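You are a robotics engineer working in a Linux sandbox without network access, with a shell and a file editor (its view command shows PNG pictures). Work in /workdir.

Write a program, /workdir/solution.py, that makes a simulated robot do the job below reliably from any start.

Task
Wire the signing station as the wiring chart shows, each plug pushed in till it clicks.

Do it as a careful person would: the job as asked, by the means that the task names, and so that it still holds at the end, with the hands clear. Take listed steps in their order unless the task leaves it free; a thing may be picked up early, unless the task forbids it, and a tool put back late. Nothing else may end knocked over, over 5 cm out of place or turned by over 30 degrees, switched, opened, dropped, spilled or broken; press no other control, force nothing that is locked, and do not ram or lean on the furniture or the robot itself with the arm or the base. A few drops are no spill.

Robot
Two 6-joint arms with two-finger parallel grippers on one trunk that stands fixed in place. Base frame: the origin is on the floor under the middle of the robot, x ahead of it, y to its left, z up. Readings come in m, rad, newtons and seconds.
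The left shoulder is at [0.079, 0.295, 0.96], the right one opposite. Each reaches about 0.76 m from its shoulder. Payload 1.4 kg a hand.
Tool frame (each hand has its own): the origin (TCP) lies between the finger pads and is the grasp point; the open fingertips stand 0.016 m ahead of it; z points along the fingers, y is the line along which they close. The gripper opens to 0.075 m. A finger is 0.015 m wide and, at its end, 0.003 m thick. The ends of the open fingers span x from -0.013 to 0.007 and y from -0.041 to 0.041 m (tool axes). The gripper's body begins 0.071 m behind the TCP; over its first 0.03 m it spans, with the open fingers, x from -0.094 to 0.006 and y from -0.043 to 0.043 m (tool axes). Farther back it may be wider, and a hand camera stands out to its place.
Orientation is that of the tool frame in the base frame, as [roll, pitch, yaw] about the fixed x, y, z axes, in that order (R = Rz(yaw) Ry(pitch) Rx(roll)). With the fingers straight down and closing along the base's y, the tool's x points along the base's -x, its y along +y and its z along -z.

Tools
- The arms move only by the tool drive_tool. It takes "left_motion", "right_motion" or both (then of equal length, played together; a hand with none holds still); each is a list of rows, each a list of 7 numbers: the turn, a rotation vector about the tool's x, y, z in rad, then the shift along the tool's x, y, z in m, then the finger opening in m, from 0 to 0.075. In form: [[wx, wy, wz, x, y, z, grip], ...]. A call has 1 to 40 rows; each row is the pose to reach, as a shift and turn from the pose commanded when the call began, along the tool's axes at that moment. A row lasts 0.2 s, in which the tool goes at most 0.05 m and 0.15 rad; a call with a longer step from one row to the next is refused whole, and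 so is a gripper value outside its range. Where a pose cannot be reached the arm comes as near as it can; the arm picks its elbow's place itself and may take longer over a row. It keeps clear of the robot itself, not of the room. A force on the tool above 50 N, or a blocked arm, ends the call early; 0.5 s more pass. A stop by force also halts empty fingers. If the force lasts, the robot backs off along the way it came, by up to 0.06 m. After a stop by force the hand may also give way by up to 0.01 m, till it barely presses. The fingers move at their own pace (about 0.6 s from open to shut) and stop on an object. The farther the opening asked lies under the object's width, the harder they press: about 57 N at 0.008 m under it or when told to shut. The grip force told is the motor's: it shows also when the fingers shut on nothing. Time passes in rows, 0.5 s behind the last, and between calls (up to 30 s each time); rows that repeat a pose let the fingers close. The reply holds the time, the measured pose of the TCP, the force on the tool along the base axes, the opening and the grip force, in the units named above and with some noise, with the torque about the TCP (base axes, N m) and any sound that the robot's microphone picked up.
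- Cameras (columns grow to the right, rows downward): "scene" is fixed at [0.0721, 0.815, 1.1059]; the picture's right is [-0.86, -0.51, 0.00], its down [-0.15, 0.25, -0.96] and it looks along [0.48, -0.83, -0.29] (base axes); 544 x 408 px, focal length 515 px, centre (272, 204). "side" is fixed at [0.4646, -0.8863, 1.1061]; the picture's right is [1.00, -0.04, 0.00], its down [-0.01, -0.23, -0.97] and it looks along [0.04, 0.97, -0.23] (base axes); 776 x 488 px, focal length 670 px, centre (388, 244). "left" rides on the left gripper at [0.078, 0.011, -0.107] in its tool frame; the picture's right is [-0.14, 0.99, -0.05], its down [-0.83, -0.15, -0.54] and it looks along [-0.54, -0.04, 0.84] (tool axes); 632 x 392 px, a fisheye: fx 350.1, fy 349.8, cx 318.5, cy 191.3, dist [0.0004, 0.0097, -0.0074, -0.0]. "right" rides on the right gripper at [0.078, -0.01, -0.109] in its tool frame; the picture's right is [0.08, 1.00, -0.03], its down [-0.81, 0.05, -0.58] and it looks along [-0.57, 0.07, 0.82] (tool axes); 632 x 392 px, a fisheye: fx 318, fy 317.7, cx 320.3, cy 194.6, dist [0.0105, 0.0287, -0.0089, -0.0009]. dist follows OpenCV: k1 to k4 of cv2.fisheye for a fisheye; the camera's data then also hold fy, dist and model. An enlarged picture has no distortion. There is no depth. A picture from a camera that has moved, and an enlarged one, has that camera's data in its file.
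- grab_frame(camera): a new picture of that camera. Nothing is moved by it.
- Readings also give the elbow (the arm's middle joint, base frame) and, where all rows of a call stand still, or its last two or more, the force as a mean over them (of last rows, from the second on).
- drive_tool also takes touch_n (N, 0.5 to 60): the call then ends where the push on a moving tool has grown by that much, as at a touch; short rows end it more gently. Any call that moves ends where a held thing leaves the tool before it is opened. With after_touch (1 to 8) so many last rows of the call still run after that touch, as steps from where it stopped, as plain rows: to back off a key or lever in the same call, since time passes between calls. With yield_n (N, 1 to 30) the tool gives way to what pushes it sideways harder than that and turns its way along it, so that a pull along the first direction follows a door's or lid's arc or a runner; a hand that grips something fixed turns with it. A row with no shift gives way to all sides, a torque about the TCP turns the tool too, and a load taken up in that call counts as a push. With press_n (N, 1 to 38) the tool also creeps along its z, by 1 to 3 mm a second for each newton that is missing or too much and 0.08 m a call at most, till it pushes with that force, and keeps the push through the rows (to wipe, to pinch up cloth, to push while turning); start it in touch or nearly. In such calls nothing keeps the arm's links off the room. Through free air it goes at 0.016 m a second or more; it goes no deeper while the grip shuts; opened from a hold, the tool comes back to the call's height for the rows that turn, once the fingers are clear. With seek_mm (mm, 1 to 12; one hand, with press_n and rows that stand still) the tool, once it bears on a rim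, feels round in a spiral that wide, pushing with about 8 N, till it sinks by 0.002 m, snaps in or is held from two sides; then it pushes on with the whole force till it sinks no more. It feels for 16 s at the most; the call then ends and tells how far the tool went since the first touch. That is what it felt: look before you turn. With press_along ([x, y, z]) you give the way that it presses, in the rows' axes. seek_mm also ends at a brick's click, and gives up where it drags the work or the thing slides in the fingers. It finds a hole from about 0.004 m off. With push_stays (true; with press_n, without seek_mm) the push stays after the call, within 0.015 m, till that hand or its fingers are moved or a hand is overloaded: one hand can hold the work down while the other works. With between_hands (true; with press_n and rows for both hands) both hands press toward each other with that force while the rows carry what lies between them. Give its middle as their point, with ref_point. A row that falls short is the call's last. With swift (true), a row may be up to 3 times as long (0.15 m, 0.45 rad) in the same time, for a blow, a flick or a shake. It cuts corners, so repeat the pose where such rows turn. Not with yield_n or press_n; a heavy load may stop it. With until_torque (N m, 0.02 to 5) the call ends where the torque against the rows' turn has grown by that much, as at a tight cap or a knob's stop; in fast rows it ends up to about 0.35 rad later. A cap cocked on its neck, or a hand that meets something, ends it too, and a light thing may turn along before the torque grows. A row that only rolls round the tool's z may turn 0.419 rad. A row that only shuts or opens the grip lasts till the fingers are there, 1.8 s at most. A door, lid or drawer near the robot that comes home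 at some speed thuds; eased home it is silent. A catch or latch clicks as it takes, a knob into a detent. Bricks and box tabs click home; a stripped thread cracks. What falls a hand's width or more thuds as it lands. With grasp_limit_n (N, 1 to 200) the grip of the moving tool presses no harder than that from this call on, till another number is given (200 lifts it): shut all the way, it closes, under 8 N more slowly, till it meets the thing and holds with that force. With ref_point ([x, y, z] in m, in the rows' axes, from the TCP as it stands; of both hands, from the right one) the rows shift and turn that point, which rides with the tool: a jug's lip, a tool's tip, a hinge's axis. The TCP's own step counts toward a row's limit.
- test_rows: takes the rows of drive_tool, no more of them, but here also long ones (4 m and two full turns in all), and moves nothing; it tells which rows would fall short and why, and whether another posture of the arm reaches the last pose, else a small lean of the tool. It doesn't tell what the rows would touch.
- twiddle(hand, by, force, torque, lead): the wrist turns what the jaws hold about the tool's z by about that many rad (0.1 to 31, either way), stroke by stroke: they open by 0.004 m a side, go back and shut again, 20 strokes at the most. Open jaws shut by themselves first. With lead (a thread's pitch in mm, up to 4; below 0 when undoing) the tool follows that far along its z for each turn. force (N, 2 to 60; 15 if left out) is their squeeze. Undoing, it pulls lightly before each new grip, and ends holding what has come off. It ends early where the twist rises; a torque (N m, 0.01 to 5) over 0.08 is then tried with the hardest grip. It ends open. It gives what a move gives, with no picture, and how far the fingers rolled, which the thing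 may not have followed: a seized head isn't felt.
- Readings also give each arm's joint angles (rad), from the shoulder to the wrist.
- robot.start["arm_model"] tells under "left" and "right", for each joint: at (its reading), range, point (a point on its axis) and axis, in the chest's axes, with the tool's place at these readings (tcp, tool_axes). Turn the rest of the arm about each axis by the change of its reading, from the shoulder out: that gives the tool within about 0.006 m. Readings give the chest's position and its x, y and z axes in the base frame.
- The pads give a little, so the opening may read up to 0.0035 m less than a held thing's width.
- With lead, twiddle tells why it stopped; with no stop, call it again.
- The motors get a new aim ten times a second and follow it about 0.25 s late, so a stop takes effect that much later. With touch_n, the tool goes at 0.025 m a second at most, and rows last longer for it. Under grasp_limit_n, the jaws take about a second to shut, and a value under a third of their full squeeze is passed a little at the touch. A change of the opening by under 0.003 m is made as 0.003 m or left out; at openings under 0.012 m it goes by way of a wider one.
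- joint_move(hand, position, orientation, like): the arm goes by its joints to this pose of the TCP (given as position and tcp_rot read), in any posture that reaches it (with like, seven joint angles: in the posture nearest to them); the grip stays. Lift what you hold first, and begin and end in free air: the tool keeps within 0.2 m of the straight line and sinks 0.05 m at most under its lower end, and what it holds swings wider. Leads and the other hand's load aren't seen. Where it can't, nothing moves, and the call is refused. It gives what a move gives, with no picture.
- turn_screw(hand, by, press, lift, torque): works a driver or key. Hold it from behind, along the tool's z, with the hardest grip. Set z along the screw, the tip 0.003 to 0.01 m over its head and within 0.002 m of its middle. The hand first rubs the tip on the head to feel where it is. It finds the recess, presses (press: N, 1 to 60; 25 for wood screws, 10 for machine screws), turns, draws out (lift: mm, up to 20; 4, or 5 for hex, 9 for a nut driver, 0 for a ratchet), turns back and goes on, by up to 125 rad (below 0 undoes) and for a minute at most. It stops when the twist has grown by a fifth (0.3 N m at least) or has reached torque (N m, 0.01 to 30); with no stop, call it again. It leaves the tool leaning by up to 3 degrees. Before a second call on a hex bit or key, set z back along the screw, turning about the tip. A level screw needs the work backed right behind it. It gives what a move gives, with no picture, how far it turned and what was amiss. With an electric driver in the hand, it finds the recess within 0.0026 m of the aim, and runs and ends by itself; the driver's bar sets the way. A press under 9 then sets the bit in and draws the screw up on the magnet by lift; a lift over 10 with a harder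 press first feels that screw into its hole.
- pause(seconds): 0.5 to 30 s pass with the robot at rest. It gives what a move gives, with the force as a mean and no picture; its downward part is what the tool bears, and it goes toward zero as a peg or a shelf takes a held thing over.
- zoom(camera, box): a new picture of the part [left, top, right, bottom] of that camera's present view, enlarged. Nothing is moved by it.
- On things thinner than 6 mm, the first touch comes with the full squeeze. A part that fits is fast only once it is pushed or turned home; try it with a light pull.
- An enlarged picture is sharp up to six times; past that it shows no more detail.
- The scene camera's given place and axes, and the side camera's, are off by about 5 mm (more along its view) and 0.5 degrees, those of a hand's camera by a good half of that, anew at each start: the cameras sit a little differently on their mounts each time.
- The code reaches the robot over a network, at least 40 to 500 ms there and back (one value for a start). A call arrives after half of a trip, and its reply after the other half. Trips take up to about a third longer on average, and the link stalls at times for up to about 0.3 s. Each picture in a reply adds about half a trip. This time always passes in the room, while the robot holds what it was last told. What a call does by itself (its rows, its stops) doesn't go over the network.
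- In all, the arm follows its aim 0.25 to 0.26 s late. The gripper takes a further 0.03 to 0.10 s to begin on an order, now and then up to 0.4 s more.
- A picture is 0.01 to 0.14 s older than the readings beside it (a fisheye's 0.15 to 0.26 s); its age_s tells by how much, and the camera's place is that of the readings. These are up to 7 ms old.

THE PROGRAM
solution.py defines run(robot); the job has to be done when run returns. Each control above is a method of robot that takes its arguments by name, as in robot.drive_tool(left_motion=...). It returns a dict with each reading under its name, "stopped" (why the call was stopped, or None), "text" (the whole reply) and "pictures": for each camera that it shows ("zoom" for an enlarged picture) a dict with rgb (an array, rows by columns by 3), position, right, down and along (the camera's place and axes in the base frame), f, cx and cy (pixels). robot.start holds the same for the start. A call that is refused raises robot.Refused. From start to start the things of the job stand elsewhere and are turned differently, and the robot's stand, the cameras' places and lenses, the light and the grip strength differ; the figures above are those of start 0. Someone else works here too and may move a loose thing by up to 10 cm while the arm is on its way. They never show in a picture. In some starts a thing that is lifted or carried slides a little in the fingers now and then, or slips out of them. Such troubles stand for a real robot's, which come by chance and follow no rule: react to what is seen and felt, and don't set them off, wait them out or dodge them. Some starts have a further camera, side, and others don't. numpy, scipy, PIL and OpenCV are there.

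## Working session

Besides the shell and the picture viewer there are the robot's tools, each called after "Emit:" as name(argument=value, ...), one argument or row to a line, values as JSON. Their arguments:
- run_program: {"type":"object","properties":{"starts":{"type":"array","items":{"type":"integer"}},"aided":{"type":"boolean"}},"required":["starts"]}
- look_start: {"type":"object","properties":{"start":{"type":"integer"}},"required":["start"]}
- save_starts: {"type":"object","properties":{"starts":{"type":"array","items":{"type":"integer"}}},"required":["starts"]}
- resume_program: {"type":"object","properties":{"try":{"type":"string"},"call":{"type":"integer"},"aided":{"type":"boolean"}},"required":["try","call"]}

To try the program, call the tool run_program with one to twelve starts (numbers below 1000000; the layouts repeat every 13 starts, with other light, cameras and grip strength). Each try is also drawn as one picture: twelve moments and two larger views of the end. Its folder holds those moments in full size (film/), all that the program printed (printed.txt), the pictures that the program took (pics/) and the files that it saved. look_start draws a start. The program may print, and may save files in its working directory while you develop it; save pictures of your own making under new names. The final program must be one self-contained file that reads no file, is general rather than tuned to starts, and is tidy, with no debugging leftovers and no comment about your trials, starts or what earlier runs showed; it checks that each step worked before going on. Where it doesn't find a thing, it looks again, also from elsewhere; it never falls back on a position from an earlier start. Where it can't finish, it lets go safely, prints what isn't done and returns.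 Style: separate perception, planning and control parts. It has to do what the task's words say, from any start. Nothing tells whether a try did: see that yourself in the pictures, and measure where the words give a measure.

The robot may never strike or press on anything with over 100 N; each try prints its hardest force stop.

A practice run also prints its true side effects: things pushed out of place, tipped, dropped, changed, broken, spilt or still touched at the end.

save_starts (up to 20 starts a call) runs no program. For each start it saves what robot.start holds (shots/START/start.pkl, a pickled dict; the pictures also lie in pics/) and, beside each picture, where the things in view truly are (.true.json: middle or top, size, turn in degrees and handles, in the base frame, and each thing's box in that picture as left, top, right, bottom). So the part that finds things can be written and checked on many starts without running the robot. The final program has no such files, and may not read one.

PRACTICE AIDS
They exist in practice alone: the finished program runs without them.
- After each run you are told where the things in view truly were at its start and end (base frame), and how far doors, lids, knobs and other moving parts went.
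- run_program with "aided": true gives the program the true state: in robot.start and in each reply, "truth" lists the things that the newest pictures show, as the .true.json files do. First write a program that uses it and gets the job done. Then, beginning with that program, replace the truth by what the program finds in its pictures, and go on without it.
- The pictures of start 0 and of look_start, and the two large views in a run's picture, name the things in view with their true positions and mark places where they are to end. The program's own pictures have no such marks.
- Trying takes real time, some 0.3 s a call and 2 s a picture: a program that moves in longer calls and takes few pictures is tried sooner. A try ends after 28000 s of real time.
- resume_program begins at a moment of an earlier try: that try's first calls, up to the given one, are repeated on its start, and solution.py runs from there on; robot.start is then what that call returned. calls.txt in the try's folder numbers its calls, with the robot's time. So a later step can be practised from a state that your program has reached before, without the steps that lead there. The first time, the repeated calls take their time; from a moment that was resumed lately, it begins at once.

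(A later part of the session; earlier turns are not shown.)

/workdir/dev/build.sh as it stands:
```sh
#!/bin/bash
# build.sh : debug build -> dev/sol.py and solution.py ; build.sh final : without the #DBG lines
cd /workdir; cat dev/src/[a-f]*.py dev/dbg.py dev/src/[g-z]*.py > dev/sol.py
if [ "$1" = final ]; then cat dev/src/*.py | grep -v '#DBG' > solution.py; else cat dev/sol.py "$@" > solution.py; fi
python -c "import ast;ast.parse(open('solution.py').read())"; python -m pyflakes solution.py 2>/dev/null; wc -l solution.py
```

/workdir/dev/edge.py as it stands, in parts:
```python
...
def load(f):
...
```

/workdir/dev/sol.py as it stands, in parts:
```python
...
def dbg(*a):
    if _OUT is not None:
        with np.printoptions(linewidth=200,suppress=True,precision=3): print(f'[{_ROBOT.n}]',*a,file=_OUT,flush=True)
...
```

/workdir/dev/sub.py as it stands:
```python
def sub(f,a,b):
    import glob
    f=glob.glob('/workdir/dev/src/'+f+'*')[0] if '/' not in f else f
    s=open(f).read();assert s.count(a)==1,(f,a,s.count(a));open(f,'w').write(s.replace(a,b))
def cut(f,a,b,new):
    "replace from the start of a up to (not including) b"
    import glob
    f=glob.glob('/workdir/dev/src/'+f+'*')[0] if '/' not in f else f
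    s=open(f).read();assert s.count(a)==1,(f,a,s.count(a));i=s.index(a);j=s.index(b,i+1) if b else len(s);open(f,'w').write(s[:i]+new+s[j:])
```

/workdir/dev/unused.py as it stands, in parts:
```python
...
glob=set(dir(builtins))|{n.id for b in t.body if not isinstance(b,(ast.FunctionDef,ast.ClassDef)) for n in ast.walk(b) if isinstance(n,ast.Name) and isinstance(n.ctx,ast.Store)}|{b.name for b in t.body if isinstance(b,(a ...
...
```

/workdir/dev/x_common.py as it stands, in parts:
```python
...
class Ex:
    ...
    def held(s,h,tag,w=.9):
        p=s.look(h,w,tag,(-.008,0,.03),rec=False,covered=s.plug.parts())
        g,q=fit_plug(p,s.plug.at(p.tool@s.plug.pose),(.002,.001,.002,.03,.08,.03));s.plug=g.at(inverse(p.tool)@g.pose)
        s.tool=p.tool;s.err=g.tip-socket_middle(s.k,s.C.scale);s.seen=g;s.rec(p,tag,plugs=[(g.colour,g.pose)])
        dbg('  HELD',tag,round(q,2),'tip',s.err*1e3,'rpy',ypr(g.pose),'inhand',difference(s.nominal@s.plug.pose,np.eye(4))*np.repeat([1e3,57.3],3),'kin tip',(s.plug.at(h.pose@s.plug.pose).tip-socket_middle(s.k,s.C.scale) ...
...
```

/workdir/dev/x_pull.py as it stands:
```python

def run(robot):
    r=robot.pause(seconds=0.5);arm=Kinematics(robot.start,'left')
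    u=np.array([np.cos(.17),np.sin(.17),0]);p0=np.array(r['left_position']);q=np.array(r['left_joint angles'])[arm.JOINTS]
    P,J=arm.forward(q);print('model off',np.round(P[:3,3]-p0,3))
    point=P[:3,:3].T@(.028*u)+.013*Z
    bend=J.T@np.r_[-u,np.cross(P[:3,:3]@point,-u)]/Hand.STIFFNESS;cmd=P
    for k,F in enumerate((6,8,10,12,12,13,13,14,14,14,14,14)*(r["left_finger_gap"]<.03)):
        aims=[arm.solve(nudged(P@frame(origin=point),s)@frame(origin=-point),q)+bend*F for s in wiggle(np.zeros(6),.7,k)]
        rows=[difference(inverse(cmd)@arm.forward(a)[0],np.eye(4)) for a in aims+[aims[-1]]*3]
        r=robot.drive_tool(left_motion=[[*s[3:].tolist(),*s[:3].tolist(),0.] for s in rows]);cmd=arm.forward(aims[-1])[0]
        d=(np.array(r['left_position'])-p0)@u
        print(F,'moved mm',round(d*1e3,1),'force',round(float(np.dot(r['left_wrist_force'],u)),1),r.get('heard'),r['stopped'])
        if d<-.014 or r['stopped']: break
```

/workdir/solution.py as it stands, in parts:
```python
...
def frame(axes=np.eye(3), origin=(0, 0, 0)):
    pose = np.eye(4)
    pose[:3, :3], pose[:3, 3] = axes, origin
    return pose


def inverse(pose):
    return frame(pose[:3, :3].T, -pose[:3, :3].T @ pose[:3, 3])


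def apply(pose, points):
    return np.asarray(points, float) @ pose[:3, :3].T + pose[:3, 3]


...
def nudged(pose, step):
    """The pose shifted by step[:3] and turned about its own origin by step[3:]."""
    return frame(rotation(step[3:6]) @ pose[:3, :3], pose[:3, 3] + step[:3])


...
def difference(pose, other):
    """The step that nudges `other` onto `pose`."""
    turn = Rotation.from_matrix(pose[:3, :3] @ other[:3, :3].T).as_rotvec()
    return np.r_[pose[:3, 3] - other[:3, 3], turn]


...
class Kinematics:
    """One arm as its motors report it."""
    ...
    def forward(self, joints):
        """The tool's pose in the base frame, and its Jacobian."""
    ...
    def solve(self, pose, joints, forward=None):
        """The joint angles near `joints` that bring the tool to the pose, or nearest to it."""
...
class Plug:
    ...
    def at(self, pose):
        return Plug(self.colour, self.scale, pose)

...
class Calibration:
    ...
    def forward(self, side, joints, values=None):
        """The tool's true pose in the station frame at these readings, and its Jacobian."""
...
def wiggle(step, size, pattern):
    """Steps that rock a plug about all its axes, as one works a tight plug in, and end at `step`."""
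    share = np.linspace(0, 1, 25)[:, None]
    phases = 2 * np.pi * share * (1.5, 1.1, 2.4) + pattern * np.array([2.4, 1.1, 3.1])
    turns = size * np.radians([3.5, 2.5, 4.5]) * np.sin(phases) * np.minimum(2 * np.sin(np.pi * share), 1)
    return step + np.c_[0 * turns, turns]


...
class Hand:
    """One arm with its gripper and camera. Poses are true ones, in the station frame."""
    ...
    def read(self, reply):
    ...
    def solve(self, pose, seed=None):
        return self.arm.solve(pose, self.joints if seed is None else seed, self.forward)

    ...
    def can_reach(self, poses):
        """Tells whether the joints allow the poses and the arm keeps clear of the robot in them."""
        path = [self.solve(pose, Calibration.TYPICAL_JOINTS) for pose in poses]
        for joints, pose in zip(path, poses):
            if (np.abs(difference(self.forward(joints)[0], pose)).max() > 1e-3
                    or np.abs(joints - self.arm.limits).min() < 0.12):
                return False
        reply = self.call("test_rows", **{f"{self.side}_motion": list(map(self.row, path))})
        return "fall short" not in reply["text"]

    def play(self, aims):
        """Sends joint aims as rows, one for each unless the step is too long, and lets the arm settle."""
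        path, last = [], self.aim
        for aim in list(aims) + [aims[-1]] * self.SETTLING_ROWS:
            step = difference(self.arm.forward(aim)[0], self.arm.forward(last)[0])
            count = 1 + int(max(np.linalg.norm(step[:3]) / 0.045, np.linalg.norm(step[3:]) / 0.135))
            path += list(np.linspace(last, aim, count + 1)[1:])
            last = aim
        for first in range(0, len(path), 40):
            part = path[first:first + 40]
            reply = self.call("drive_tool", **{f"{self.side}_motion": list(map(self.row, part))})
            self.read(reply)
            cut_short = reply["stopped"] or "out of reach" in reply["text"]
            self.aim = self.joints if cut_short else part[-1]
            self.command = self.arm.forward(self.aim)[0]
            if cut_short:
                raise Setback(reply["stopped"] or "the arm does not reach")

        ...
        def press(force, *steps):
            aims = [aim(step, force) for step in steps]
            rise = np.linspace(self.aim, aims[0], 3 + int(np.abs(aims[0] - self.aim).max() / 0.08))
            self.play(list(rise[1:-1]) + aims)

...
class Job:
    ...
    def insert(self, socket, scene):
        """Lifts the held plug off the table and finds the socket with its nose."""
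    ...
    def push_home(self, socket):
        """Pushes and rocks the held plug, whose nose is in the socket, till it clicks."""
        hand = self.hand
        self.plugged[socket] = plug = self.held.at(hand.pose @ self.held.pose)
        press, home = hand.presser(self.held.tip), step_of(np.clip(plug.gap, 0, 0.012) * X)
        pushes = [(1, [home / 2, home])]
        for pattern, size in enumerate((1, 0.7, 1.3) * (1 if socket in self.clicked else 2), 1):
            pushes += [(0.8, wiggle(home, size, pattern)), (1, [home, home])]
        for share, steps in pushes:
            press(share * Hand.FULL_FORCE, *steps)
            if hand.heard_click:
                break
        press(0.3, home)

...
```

Emit:
resume_program(
  try="033_start404",
  call=60,
)

```text
start 404: the program ran to its end; ended at 133 s after 1 calls; force stops 0; side effects: none; picture: runs/040_start404/film.png
truly, at the start (base frame, m): white lead middle [0.255, 0.165, 0.744]; white plug middle [0.417, 0.098, 0.747], turned -89.0 degrees; white plug middle [0.32, 0.322, 0.747], turned -73.0 degrees; yellow lead middle [0.395, 0.175, 0.745]; yellow plug middle [0.467, 0.181, 0.748], turned -34.0 degrees; yellow plug middle [0.444, 0.231, 0.748], turned -87.0 degrees; red lead middle [0.31, -0.232, 0.745]; red plug middle [0.367, -0.066, 0.748], turned -79.0 degrees; red plug middle [0.451, -0.286, 0.747], turned -39.0 degrees; blue lead middle [0.337, -0.089, 0.745]; blue plug middle [0.429, -0.057, 0.749], turned -110.0 degrees; blue plug middle [0.376, -0.178, 0.749], turned -128.0 degrees
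truly, at the end (base frame, m): white lead middle [0.308, 0.136, 0.749]; white plug middle [0.492, 0.058, 0.778], turned -82.0 degrees; white plug middle [0.321, 0.321, 0.747], turned -60.0 degrees; yellow lead middle [0.395, 0.175, 0.745]; yellow plug middle [0.467, 0.181, 0.748], turned -34.0 degrees; yellow plug middle [0.444, 0.231, 0.748], turned -87.0 degrees; red lead middle [0.31, -0.232, 0.745]; red plug middle [0.367, -0.066, 0.748], turned -79.0 degrees; red plug middle [0.451, -0.286, 0.747], turned -39.0 degrees; blue lead middle [0.337, -0.089, 0.745]; blue plug middle [0.429, -0.057, 0.749], turned -110.0 degrees; blue plug middle [0.376, -0.178, 0.749], turned -128.0 degrees; wiring chart middle [0.754, 0.128, 0.916], turned -83.0 degrees
model off [-0. -0. -0.]
```

```bash
cd /workdir; dev/build.sh final; cmp solution.py dev/final_033.py && echo restored
```

```text
1647 solution.py
restored
```

```bash
cd /workdir; for f in runs/0{26,29,30,31,32}_*/dbg.txt; do grep "REPLY" $f | grep -o "snap" | wc -l; done | sort | uniq -c; grep -h -o "'heard': '[^']*'" runs/0*/dbg.txt | sort | uniq -c
python - <<'E'
s=open('dev/x_pull.py').read()
s=s.replace("        rows=[diff","        if not k: aims=list(np.linspace(q,aims[0],5))+aims\n        rows=[diff").replace("    r=robot.pause(","    print('heard at that call:',robot.start.get('heard'))\n    r=robot.pause(")
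open('dev/x_pull.py','w').write(s)
E
cat dev/final_033.py dev/x_pull.py > solution.py
```

```text
      2 7
     54 8
    697 'heard': 'snap'
      5 'heard': 'thud'
```

Emit:
resume_program(
  try="033_start404",
  call=55,
)

```text
start 404: the program ran to its end; ended at 196 s after 13 calls; force stops 0; side effects: sd white lead a is still touched; picture: runs/041_start404/film.png
truly, at the start (base frame, m): white lead middle [0.255, 0.165, 0.744]; white plug middle [0.417, 0.098, 0.747], turned -89.0 degrees; white plug middle [0.32, 0.322, 0.747], turned -73.0 degrees; yellow lead middle [0.395, 0.175, 0.745]; yellow plug middle [0.467, 0.181, 0.748], turned -34.0 degrees; yellow plug middle [0.444, 0.231, 0.748], turned -87.0 degrees; red lead middle [0.31, -0.232, 0.745]; red plug middle [0.367, -0.066, 0.748], turned -79.0 degrees; red plug middle [0.451, -0.286, 0.747], turned -39.0 degrees; blue lead middle [0.337, -0.089, 0.745]; blue plug middle [0.429, -0.057, 0.749], turned -110.0 degrees; blue plug middle [0.376, -0.178, 0.749], turned -128.0 degrees
truly, at the end (base frame, m): white lead middle [0.31, 0.134, 0.749]; white plug middle [0.493, 0.057, 0.779], turned -79.0 degrees; white plug middle [0.321, 0.321, 0.747], turned -59.0 degrees; yellow lead middle [0.395, 0.175, 0.745]; yellow plug middle [0.467, 0.181, 0.748], turned -34.0 degrees; yellow plug middle [0.444, 0.231, 0.748], turned -87.0 degrees; red lead middle [0.31, -0.232, 0.745]; red plug middle [0.367, -0.066, 0.748], turned -79.0 degrees; red plug middle [0.451, -0.286, 0.747], turned -39.0 degrees; blue lead middle [0.337, -0.089, 0.745]; blue plug middle [0.429, -0.057, 0.749], turned -110.0 degrees; blue plug middle [0.376, -0.178, 0.749], turned -128.0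 degrees; wiring chart middle [0.754, 0.128, 0.916], turned -83.0 degrees
heard at that call: None
model off [-0.001 -0.    -0.   ]
6 moved mm -0.9 force -14.0 None None
8 moved mm -1.0 force -12.9 snap None
10 moved mm -0.9 force -10.3 None None
12 moved mm -1.4 force -9.9 None None
12 moved mm -1.7 force -13.0 None None
13 moved mm -1.6 force -10.9 None None
13 moved mm -1.7 force -11.0 None None
14 moved mm -1.8 force -9.6 None None
14 moved mm -1.2 force -6.4 None None
14 moved mm -1.6 force -11.2 None None
14 moved mm -1.4 force -9.9 None None
14 moved mm -1.3 force -10.2 None None
```

Emit:
resume_program(
  try="033_start404",
  call=57,
)

```text
start 404: the program ran to its end; ended at 205 s after 13 calls; force stops 0; side effects: sd white lead a is still touched; picture: runs/042_start404/film.png
truly, at the start (base frame, m): white lead middle [0.255, 0.165, 0.744]; white plug middle [0.417, 0.098, 0.747], turned -89.0 degrees; white plug middle [0.32, 0.322, 0.747], turned -73.0 degrees; yellow lead middle [0.395, 0.175, 0.745]; yellow plug middle [0.467, 0.181, 0.748], turned -34.0 degrees; yellow plug middle [0.444, 0.231, 0.748], turned -87.0 degrees; red lead middle [0.31, -0.232, 0.745]; red plug middle [0.367, -0.066, 0.748], turned -79.0 degrees; red plug middle [0.451, -0.286, 0.747], turned -39.0 degrees; blue lead middle [0.337, -0.089, 0.745]; blue plug middle [0.429, -0.057, 0.749], turned -110.0 degrees; blue plug middle [0.376, -0.178, 0.749], turned -128.0 degrees
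truly, at the end (base frame, m): white lead middle [0.307, 0.135, 0.749]; white plug middle [0.489, 0.057, 0.778], turned -82.0 degrees; white plug middle [0.321, 0.321, 0.747], turned -60.0 degrees; yellow lead middle [0.395, 0.175, 0.745]; yellow plug middle [0.467, 0.181, 0.748], turned -34.0 degrees; yellow plug middle [0.444, 0.231, 0.748], turned -87.0 degrees; red lead middle [0.31, -0.232, 0.745]; red plug middle [0.367, -0.066, 0.748], turned -79.0 degrees; red plug middle [0.451, -0.286, 0.747], turned -39.0 degrees; blue lead middle [0.337, -0.089, 0.745]; blue plug middle [0.429, -0.057, 0.749], turned -110.0 degrees; blue plug middle [0.376, -0.178, 0.749], turned -128.0 degrees; wiring chart middle [0.754, 0.128, 0.916], turned -83.0 degrees
heard at that call: None
model off [ 0.  0. -0.]
6 moved mm -4.0 force 3.4 None None
8 moved mm -5.8 force 4.4 None None
10 moved mm -6.6 force 7.5 None None
12 moved mm -7.8 force 7.2 None None
12 moved mm -8.4 force 7.0 None None
13 moved mm -8.9 force 7.4 None None
13 moved mm -9.2 force 7.6 None None
14 moved mm -9.7 force 11.1 None None
14 moved mm -9.8 force 11.2 None None
14 moved mm -10.4 force 8.0 None None
14 moved mm -10.8 force 8.1 None None
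14 moved mm -10.9 force 8.1 None None
```

```bash
cd /workdir; dev/build.sh final; cmp solution.py dev/final_033.py && echo restored
```

```text
1647 solution.py
restored
```

```bash
cd /workdir; sed -n '70,150p' runs/033_start404/calls.txt | sed 's/ s / /;s/drive_tool/d/;s/test_rows/T/;s/zoom/Z/' | paste - - - - - - - - - -; python -c "
import json,glob
t=json.load(open(sorted(glob.glob('shots/1/**/*scene.true.json',recursive=True))[0]));print(str(t)[:900])"
cat > dev/x_wait.py <<'E'
def run(robot):
    for s in (0,1,3,10,30,30):
        if s: robot.pause(seconds=s)
        t=robot.grab_frame(camera='left')['truth']
        print(s,[{k:v for k,v in g.items() if 'box' not in k and 'size' not in k} for g in t if 'white plug' in str(g)][:1])
E
cp dev/x_wait.py solution.py
```

```text
70 151.3 d	71 153.0 d	72 154.8 d	73 157.5 d	74 159.5 d	75 161.6 d	76 161.8 Z	77 165.4 d	78 165.6 Z	79 168.4 d
80 168.6 Z	81 170.2 T	82 173.2 d	83 173.4 Z	84 176.7 d	85 176.9 Z	86 179.0 d	87 179.3 Z	88 181.4 d	89 183.3 d
90 183.5 Z	91 186.0 d	92 186.2 Z	93 189.5 d	94 189.7 Z	95 193.0 d	96 193.4 Z	97 195.6 d	98 197.3 d	99 199.0 d
100 205.8 d	101 208.0 d	102 208.2 Z	103 211.5 d	104 214.2 d	105 215.9 d	106 218.2 d	107 220.0 d	108 220.2 Z	109 222.7 d
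110 222.9 Z	111 226.6 d	112 226.8 Z	113 228.2 T	114 230.9 d	115 231.1 Z	116 234.4 d	117 234.6 Z	118 236.7 d	119 236.9 Z
120 238.9 d	121 240.9 d	122 241.1 Z	123 243.6 d	124 243.8 Z	125 247.1 d	126 247.4 Z	127 250.7 d	128 251.0 Z	129 254.3 d
130 254.5 Z	131 257.8 d	132 258.1 Z	133 261.4 d	134 261.6 Z	135 264.8 d	136 265.1 Z	137 267.2 d	138 268.9 d	139 270.6 d
140 277.1 d	141 279.1 d	142 279.3 Z	143 282.4 d	144 284.9 d	145 286.6 d	146 289.0 d	147 290.9 d	148 291.1 Z	149 295.1 d
150 298.3 d									
{'time_s': 0.0, 'things': [{'name': 'white lead', 'centre': [0.256, 0.164, 0.744], 'corners': [[0.28, 0.049, 0.744], [0.395, 0.097, 0.747], [0.298, 0.315, 0.747], [0.194, 0.27, 0.744]], 'top_z': 0.747, 'box': [230, 116, 306, 201]}, {'name': 'white plug', 'centre': [0.418, 0.098, 0.747], 'size': [0.017, 0.01, 0.05], 'yaw': -87.0, 'tilt': 90, 'foot_top_z': [0.742, 0.752], 'box': [277, 200, 294, 215]}, {'name': 'white plug', 'centre': [0.32, 0.322, 0.747], 'size': [0.017, 0.01, 0.05], 'yaw': -73.0, 'tilt': 90, 'foot_top_z': [0.742, 0.752], 'box': [306, 118, 324, 128]}, {'name': 'yellow lead', 'centre': [0.395, 0.175, 0.745], 'corners': [[0.388, 0.136, 0.744], [0.453, 0.162, 0.748], [0.421, 0.229, 0.748], [0.361, 0.199, 0.744]], 'top_z': 0.748, 'box': [285, 167, 320, 201]}, {'name': 'yellow plug', 'centre': [0.466, 0.181, 0.748], 'size': [0.02, 0.011, 0.05], 'yaw': -35.0, 'tilt': 90, 'foot_t
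```

Emit:
resume_program(
  try="033_start404",
  call=60,
  aided=true,
)

```text
start 404: the program ran to its end; ended at 212 s after 11 calls; force stops 0; side effects: none; picture: runs/043_start404/film.png
truly, at the start (base frame, m): white lead middle [0.255, 0.165, 0.744]; white plug middle [0.417, 0.098, 0.747], turned -89.0 degrees; white plug middle [0.32, 0.322, 0.747], turned -73.0 degrees; yellow lead middle [0.395, 0.175, 0.745]; yellow plug middle [0.467, 0.181, 0.748], turned -34.0 degrees; yellow plug middle [0.444, 0.231, 0.748], turned -87.0 degrees; red lead middle [0.31, -0.232, 0.745]; red plug middle [0.367, -0.066, 0.748], turned -79.0 degrees; red plug middle [0.451, -0.286, 0.747], turned -39.0 degrees; blue lead middle [0.337, -0.089, 0.745]; blue plug middle [0.429, -0.057, 0.749], turned -110.0 degrees; blue plug middle [0.376, -0.178, 0.749], turned -128.0 degrees
truly, at the end (base frame, m): white lead middle [0.308, 0.136, 0.749]; white plug middle [0.492, 0.058, 0.778], turned -82.0 degrees; white plug middle [0.321, 0.321, 0.747], turned -60.0 degrees; yellow lead middle [0.395, 0.175, 0.745]; yellow plug middle [0.467, 0.181, 0.748], turned -34.0 degrees; yellow plug middle [0.444, 0.231, 0.748], turned -87.0 degrees; red lead middle [0.31, -0.232, 0.745]; red plug middle [0.367, -0.066, 0.748], turned -79.0 degrees; red plug middle [0.451, -0.286, 0.747], turned -39.0 degrees; blue lead middle [0.337, -0.089, 0.745]; blue plug middle [0.429, -0.057, 0.749], turned -110.0 degrees; blue plug middle [0.376, -0.178, 0.749], turned -128.0 degrees; wiring chart middle [0.754, 0.128, 0.916], turned -83.0 degrees
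0 [{'name': 'white plug', 'centre': [0.492, 0.058, 0.778], 'yaw': -82.0, 'tilt': 94, 'foot_top_z': [0.771, 0.785]}]
1 [{'name': 'white plug', 'centre': [0.492, 0.058, 0.778], 'yaw': -82.0, 'tilt': 94, 'foot_top_z': [0.771, 0.785]}]
3 [{'name': 'white plug', 'centre': [0.492, 0.058, 0.778], 'yaw': -82.0, 'tilt': 94, 'foot_top_z': [0.771, 0.785]}]
10 [{'name': 'white plug', 'centre': [0.492, 0.058, 0.778], 'yaw': -82.0, 'tilt': 94, 'foot_top_z': [0.771, 0.785]}]
30 [{'name': 'white plug', 'centre': [0.492, 0.058, 0.778], 'yaw': -82.0, 'tilt': 94, 'foot_top_z': [0.771, 0.785]}]
30 [{'name': 'white plug', 'centre': [0.492, 0.058, 0.778], 'yaw': -82.0, 'tilt': 94, 'foot_top_z': [0.771, 0.785]}]
```

```bash
cd /workdir; dev/build.sh final; cmp solution.py dev/final_033.py && echo restored
```

```text
1647 solution.py
restored
```

```bash
cd /workdir; cat > dev/x_latch.py <<'E'

def run(robot):
    r=robot.pause(seconds=0.5);arm=Kinematics(robot.start,'left')
    u=np.array([np.cos(.17),np.sin(.17),0]);p0=np.array(r['left_position']);q=np.array(r['left_joint angles'])[arm.JOINTS]
    P,J=arm.forward(q);point=P[:3,:3].T@(.028*u)+.013*Z
    bend=J.T@np.r_[u,np.cross(P[:3,:3]@point,u)]/Hand.STIFFNESS;last=[q]
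    def go(tag,F,size=0,k=0,grip=0.):
        aims=[arm.solve(nudged(P@frame(origin=point),s)@frame(origin=-point),q)+bend*F for s in (wiggle(np.zeros(6),size,k) if size else [np.zeros(6)])]
        aims=list(np.linspace(last[0],aims[0],3+int(np.abs(aims[0]-last[0]).max()/.04)))+aims
        rows=[difference(inverse(arm.forward(last[0])[0])@arm.forward(a)[0],np.eye(4)) for a in (aims+[aims[-1]]*3)[:40]]
        r=robot.drive_tool(left_motion=[[*s[3:].tolist(),*s[:3].tolist(),grip] for s in rows]);last[0]=aims[-1]
        g=min((g for g in robot.grab_frame(camera='left')['truth'] if 'plug' in g['name']),key=lambda g:np.linalg.norm(g['centre']-p0))
        d=(np.array(r['left_position'])-p0)@u
        print(tag,F,'hand',round(d*1e3,1),'F',round(float(np.dot(r['left_wrist_force'],u)),1),g['centre'],g['yaw'],g['tilt'],r.get('heard') or '',r['stopped'] or '')
        return d>-.02 and not r['stopped']
    go('now',0);go('push',18)
    for k in range(3): go('rock',15,.7,k);go('push',18)
    go('relax',0);go('open',-.7,grip=.03);go('shut',-.7)
    for k,F in enumerate((6,10,12,13,14,14,16,18)):
        if not go('pull',-F,.7,k): break
E
cat dev/final_033.py dev/x_latch.py > solution.py
```

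```text
(no output)
```

Emit:
resume_program(
  try="033_start404",
  call=57,
  aided=true,
)

```text
start 404: the program ran to its end; ended at 233 s after 39 calls; force stops 0; side effects: sd white lead a is still touched; picture: runs/044_start404/film.png
truly, at the start (base frame, m): white lead middle [0.255, 0.165, 0.744]; white plug middle [0.417, 0.098, 0.747], turned -89.0 degrees; white plug middle [0.32, 0.322, 0.747], turned -73.0 degrees; yellow lead middle [0.395, 0.175, 0.745]; yellow plug middle [0.467, 0.181, 0.748], turned -34.0 degrees; yellow plug middle [0.444, 0.231, 0.748], turned -87.0 degrees; red lead middle [0.31, -0.232, 0.745]; red plug middle [0.367, -0.066, 0.748], turned -79.0 degrees; red plug middle [0.451, -0.286, 0.747], turned -39.0 degrees; blue lead middle [0.337, -0.089, 0.745]; blue plug middle [0.429, -0.057, 0.749], turned -110.0 degrees; blue plug middle [0.376, -0.178, 0.749], turned -128.0 degrees
truly, at the end (base frame, m): white lead middle [0.308, 0.135, 0.749]; white plug middle [0.49, 0.057, 0.779], turned -81.0 degrees; white plug middle [0.321, 0.321, 0.747], turned -60.0 degrees; yellow lead middle [0.395, 0.175, 0.745]; yellow plug middle [0.467, 0.181, 0.748], turned -34.0 degrees; yellow plug middle [0.444, 0.231, 0.748], turned -87.0 degrees; red lead middle [0.31, -0.232, 0.745]; red plug middle [0.367, -0.066, 0.748], turned -79.0 degrees; red plug middle [0.451, -0.286, 0.747], turned -39.0 degrees; blue lead middle [0.337, -0.089, 0.745]; blue plug middle [0.429, -0.057, 0.749], turned -110.0 degrees; blue plug middle [0.376, -0.178, 0.749], turned -128.0 degrees; wiring chart middle [0.754, 0.128, 0.916], turned -83.0 degrees
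now 0 hand 0.0 F -1.3 [0.492, 0.058, 0.778] -82.0 94  
push 18 hand 6.2 F -16.6 [0.492, 0.057, 0.778] -82.0 94  
rock 15 hand 5.6 F -14.8 [0.492, 0.057, 0.778] -80.0 94  
push 18 hand 7.0 F -15.7 [0.493, 0.057, 0.778] -80.0 94  
rock 15 hand 6.1 F -16.8 [0.493, 0.057, 0.778] -81.0 94  
push 18 hand 7.0 F -15.8 [0.493, 0.057, 0.778] -81.0 94  
rock 15 hand 6.7 F -12.2 [0.493, 0.057, 0.779] -80.0 93  
push 18 hand 8.0 F -14.5 [0.493, 0.057, 0.779] -80.0 93  
relax 0 hand 1.8 F 0.2 [0.493, 0.057, 0.779] -80.0 93  
open -0.7 hand 5.2 F 0.2 [0.493, 0.057, 0.779] -80.0 93  
shut -0.7 hand 5.6 F -0.7 [0.493, 0.057, 0.779] -80.0 93  
pull -6 hand 1.1 F 6.0 [0.493, 0.057, 0.779] -80.0 93  
pull -10 hand -0.7 F 6.4 [0.493, 0.057, 0.779] -81.0 92  
pull -12 hand -1.4 F 10.4 [0.492, 0.057, 0.779] -80.0 92  
pull -13 hand -2.7 F 8.9 [0.492, 0.057, 0.779] -81.0 93  
pull -14 hand -3.2 F 10.4 [0.492, 0.057, 0.779] -81.0 92  
pull -14 hand -3.7 F 9.7 [0.491, 0.057, 0.779] -81.0 93  
pull -16 hand -4.8 F 11.1 [0.491, 0.057, 0.779] -81.0 93  
pull -18 hand -5.6 F 14.9 [0.49, 0.057, 0.779] -81.0 92
```

```bash
cd /workdir; dev/build.sh final; cmp solution.py dev/final_033.py && echo restored
```

```text
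1647 solution.py
restored
```

```bash
cd /workdir; python - <<'E'
s=open('dev/x_latch.py').read()
s=s[:s.index("    go('now',0)")]+'''    go('now',0)
    for pulls in ((10,),(12,14),(14,16,16,18)):
        for k,F in enumerate(pulls):
            if not go('pull',-F,.7,k): return
        go('push',18)
        for k in range(len(pulls)+1): go('rock',16,1,k)
'''
open('dev/x_latch.py','w').write(s.replace("/.04)))+aims","/.07)))+aims").replace("        aims=list(np.linspace(last[0]","        if size and F*lastF[0]<0: go('mid',0)\n        lastF[0]=F\n        aims=list(np.linspace(last[0]").replace("last=[q]","last=[q];lastF=[0]"))
E
cat dev/final_033.py dev/x_latch.py > solution.py
```

```text
(no output)
```

Emit:
resume_program(
  try="033_start404",
  call=57,
  aided=true,
)

```text
start 404: the program ran to its end; ended at 274 s after 47 calls; force stops 0; side effects: sd white lead a is still touched; picture: runs/045_start404/film.png
truly, at the start (base frame, m): white lead middle [0.255, 0.165, 0.744]; white plug middle [0.417, 0.098, 0.747], turned -89.0 degrees; white plug middle [0.32, 0.322, 0.747], turned -73.0 degrees; yellow lead middle [0.395, 0.175, 0.745]; yellow plug middle [0.467, 0.181, 0.748], turned -34.0 degrees; yellow plug middle [0.444, 0.231, 0.748], turned -87.0 degrees; red lead middle [0.31, -0.232, 0.745]; red plug middle [0.367, -0.066, 0.748], turned -79.0 degrees; red plug middle [0.451, -0.286, 0.747], turned -39.0 degrees; blue lead middle [0.337, -0.089, 0.745]; blue plug middle [0.429, -0.057, 0.749], turned -110.0 degrees; blue plug middle [0.376, -0.178, 0.749], turned -128.0 degrees
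truly, at the end (base frame, m): white lead middle [0.309, 0.135, 0.75]; white plug middle [0.493, 0.057, 0.78], turned -80.0 degrees; white plug middle [0.321, 0.321, 0.747], turned -59.0 degrees; yellow lead middle [0.395, 0.175, 0.745]; yellow plug middle [0.467, 0.181, 0.748], turned -34.0 degrees; yellow plug middle [0.444, 0.231, 0.748], turned -87.0 degrees; red lead middle [0.31, -0.232, 0.745]; red plug middle [0.367, -0.066, 0.748], turned -79.0 degrees; red plug middle [0.451, -0.286, 0.747], turned -39.0 degrees; blue lead middle [0.337, -0.089, 0.745]; blue plug middle [0.429, -0.057, 0.749], turned -110.0 degrees; blue plug middle [0.376, -0.178, 0.749], turned -128.0 degrees; wiring chart middle [0.754, 0.128, 0.916], turned -83.0 degrees
now 0 hand 0.0 F -1.3 [0.492, 0.058, 0.778] -82.0 94  
pull -10 hand -6.5 F 8.2 [0.492, 0.057, 0.779] -81.0 93  
push 18 hand 6.0 F -15.6 [0.492, 0.057, 0.779] -81.0 94  
rock 16 hand 6.5 F -13.9 [0.492, 0.057, 0.779] -80.0 93  
rock 16 hand 7.2 F -14.1 [0.493, 0.058, 0.779] -81.0 92  
mid 0 hand 1.9 F -1.3 [0.493, 0.058, 0.779] -81.0 92  
pull -12 hand -6.0 F 8.7 [0.493, 0.057, 0.779] -81.0 92  
pull -14 hand -7.0 F 8.8 [0.492, 0.058, 0.779] -82.0 92  
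push 18 hand 7.2 F -16.2 [0.492, 0.057, 0.779] -81.0 92  
rock 16 hand 7.1 F -15.2 [0.493, 0.057, 0.779] -80.0 93  
rock 16 hand 7.5 F -17.2 [0.493, 0.057, 0.779] -81.0 91  
rock 16 hand 8.5 F -12.5 [0.493, 0.057, 0.78] -80.0 91  
mid 0 hand 2.6 F -0.4 [0.493, 0.057, 0.779] -80.0 91  
pull -14 hand -5.9 F 10.0 [0.493, 0.057, 0.779] -81.0 92  
pull -16 hand -7.0 F 11.1 [0.492, 0.058, 0.779] -82.0 91  
pull -16 hand -7.0 F 12.4 [0.492, 0.057, 0.78] -81.0 91  
pull -18 hand -8.6 F 12.1 [0.492, 0.057, 0.779] -82.0 92  
push 18 hand 6.7 F -14.7 [0.492, 0.057, 0.779] -81.0 92  
rock 16 hand 7.3 F -14.3 [0.493, 0.057, 0.779] -80.0 92  
rock 16 hand 8.1 F -14.4 [0.493, 0.058, 0.78] -81.0 91  
rock 16 hand 8.7 F -12.9 [0.493, 0.057, 0.78] -80.0 90  
rock 16 hand 8.5 F -14.9 [0.493, 0.057, 0.779] -80.0 92  
rock 16 hand 8.4 F -18.5 [0.493, 0.057, 0.78] -80.0 91
```

```bash
cd /workdir; dev/build.sh final; cmp solution.py dev/final_033.py && echo restored
```

```text
1647 solution.py
restored
```

```bash
cd /workdir; python - <<'E'
s=open('dev/x_latch.py').read()
s=s[:s.index("    go('now',0)")]+'''    go('now',0)
    for out in (.4915,.4905,.4885):
        for k in range(14):
            if not go('pull',-min(14+k,18),.8,k+3): return
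            if at[0]<out: break
        go('push',18)
        for k in range(8):
            go('rock',16,1,k)
            if at[0]>.4925: break
'''
s=s.replace("lastF=[0]","lastF=[0];at=[0]").replace("        print(tag,F,","        same=at[0]==g['centre'][0];at[0]=g['centre'][0]\n        if not same or r.get('heard'): print(tag,F,")
open('dev/x_latch.py','w').write(s)
E
cat dev/final_033.py dev/x_latch.py > solution.py
```

```text
(no output)
```

Emit:
resume_program(
  try="033_start404",
  call=57,
  aided=true,
)

```text
start 404: the program ran to its end; ended at 307 s after 55 calls; force stops 0; side effects: sd white lead a is still touched; picture: runs/046_start404/film.png
truly, at the start (base frame, m): white lead middle [0.255, 0.165, 0.744]; white plug middle [0.417, 0.098, 0.747], turned -89.0 degrees; white plug middle [0.32, 0.322, 0.747], turned -73.0 degrees; yellow lead middle [0.395, 0.175, 0.745]; yellow plug middle [0.467, 0.181, 0.748], turned -34.0 degrees; yellow plug middle [0.444, 0.231, 0.748], turned -87.0 degrees; red lead middle [0.31, -0.232, 0.745]; red plug middle [0.367, -0.066, 0.748], turned -79.0 degrees; red plug middle [0.451, -0.286, 0.747], turned -39.0 degrees; blue lead middle [0.337, -0.089, 0.745]; blue plug middle [0.429, -0.057, 0.749], turned -110.0 degrees; blue plug middle [0.376, -0.178, 0.749], turned -128.0 degrees
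truly, at the end (base frame, m): white lead middle [0.246, 0.135, 0.748]; white plug middle [0.378, 0.063, 0.754], turned -88.0 degrees; white plug middle [0.321, 0.321, 0.747], turned -59.0 degrees; yellow lead middle [0.395, 0.175, 0.745]; yellow plug middle [0.467, 0.181, 0.748], turned -34.0 degrees; yellow plug middle [0.444, 0.231, 0.748], turned -87.0 degrees; red lead middle [0.31, -0.232, 0.745]; red plug middle [0.367, -0.066, 0.748], turned -79.0 degrees; red plug middle [0.451, -0.286, 0.747], turned -39.0 degrees; blue lead middle [0.337, -0.089, 0.745]; blue plug middle [0.429, -0.057, 0.749], turned -110.0 degrees; blue plug middle [0.376, -0.178, 0.749], turned -128.0 degrees; wiring chart middle [0.754, 0.128, 0.916], turned -83.0 degrees
now 0 hand 0.0 F -1.3 [0.492, 0.058, 0.778] -82.0 94  
pull -15 hand -9.4 F 9.0 [0.491, 0.057, 0.779] -82.0 93  
rock 16 hand 5.7 F -15.2 [0.492, 0.057, 0.779] -80.0 94  
rock 16 hand 6.8 F -13.9 [0.493, 0.057, 0.779] -81.0 92  
pull -14 hand -7.2 F 7.5 [0.492, 0.058, 0.779] -82.0 93  
pull -17 hand -9.7 F 11.8 [0.491, 0.057, 0.779] -81.0 93  
pull -18 hand -10.7 F 14.1 [0.49, 0.057, 0.779] -81.0 92  
rock 16 hand 4.8 F -14.3 [0.491, 0.057, 0.779] -80.0 93  
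rock 16 hand 6.3 F -13.9 [0.492, 0.057, 0.779] -81.0 91  
rock 16 hand 7.0 F -12.9 [0.493, 0.057, 0.779] -80.0 91  
pull -14 hand -7.3 F 8.7 [0.492, 0.058, 0.779] -82.0 93  
pull -17 hand -9.4 F 11.2 [0.491, 0.057, 0.779] -81.0 92  
pull -18 hand -10.4 F 13.9 [0.49, 0.057, 0.779] -81.0 91  
pull -18 hand -11.2 F 11.4 [0.489, 0.057, 0.779] -82.0 92  
pull -18 hand -109.3 F -0.6 [0.378, 0.063, 0.754] -88.0 70 pop
```

```bash
cd /workdir; dev/build.sh final; cmp solution.py dev/final_033.py && echo restored
```

```text
1647 solution.py
restored
```

```bash
cd /workdir; export OMP_NUM_THREADS=1 OPENBLAS_NUM_THREADS=1; cat > /tmp/e.py <<'E'
import sys; sys.path.insert(0,'dev')
from sub import *
cut('g_','        pushes = [(1, [home / 2, home])]','        press(0.3, home)','''        press(Hand.FULL_FORCE, home / 2, home)
        dbg("PUSH", "s0", "snap" * hand.heard_click, apply(hand.pose, self.held.tip)[0] * 1e3, hand.force)  #DBG
        if not hand.heard_click:
            for pattern, size in enumerate((1, 0.7, 1.3) * (1 if socket in self.clicked else 2), 1):
                press(0.8 * Hand.FULL_FORCE, *wiggle(home, size, pattern))
                dbg("PUSH", f"w{pattern}", "snap" * hand.heard_click, apply(hand.pose, self.held.tip)[0] * 1e3, hand.force)  #DBG
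                if hand.heard_click:
                    break
                press(Hand.FULL_FORCE, home, home)
            # A tight plug can click just short of its seat; gentle rocking settles it.
            press(0.8 * Hand.FULL_FORCE, *wiggle(home, 0.7, 0))
''')
E
python /tmp/e.py; dev/build.sh final; python dev/unused.py; grep -n -e 'dbg' -e 'rec(' -e DBG -e 'open(' solution.py; awk 'length>112' solution.py; cp -r dev/src dev/src_047; cp solution.py dev/final_047.py; sed -n '/def push_home/,/# ---- the job/p' solution.py
python - <<'E'
import re,glob,numpy as np
for pat in ('runs/02[2369]_*','runs/032_*','runs/03[01]_*'):
    R=[]
    for f in glob.glob(pat+'/dbg.txt'):
        for l in open(f):
            if ' TAKE 0 ' in l:
                v=re.findall(r'\[([^\]]*)\]',l);R.append(abs(float(v[3].split()[0])))
    print(pat,len(R),np.sort(R)[-10:].round(1))
E
```

```text
1649 solution.py
once: []
attrs never read: set()
call undefined {'refusal'}
attempt undefined {'setback'}
    def push_home(self, socket):
        """Pushes and rocks the held plug, whose nose is in the socket, till it clicks."""
        hand = self.hand
        self.plugged[socket] = plug = self.held.at(hand.pose @ self.held.pose)
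        press, home = hand.presser(self.held.tip), step_of(np.clip(plug.gap, 0, 0.012) * X)
        press(Hand.FULL_FORCE, home / 2, home)
        if not hand.heard_click:
            for pattern, size in enumerate((1, 0.7, 1.3) * (1 if socket in self.clicked else 2), 1):
                press(0.8 * Hand.FULL_FORCE, *wiggle(home, size, pattern))
                if hand.heard_click:
                    break
                press(Hand.FULL_FORCE, home, home)
            # A tight plug can click just short of its seat; gentle rocking settles it.
            press(0.8 * Hand.FULL_FORCE, *wiggle(home, 0.7, 0))
        press(0.3, home)

    def plug_in(self, socket, grasp, scene):
        """Takes a plug, pushes it home, lets go of it and checks that it stays there."""
        self.take(grasp)
        self.hand.heard_click = False
        try:
            if socket not in self.plugged:
                self.insert(socket, scene)
            self.push_home(socket)
        finally:
            if self.hand.heard_click:
                self.clicked.add(socket)
        self.let_go()
        if not self.see_socket(socket):
            self.inspect(socket)
        if socket not in self.home:
            raise Setback("the plug has not clicked home")

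    # ---- the job
runs/02[2369]_* 343 [1.5 1.5 1.7 1.8 2.3 2.3 2.7 2.9 5.  5.2]
runs/032_* 111 [1.  1.1 1.1 1.4 1.4 1.6 1.7 1.9 3.3 3.6]
runs/03[01]_* 181 [ 2.5  3.6  3.7  4.   4.  29.4 29.6 30.1 30.4 32.6]
```

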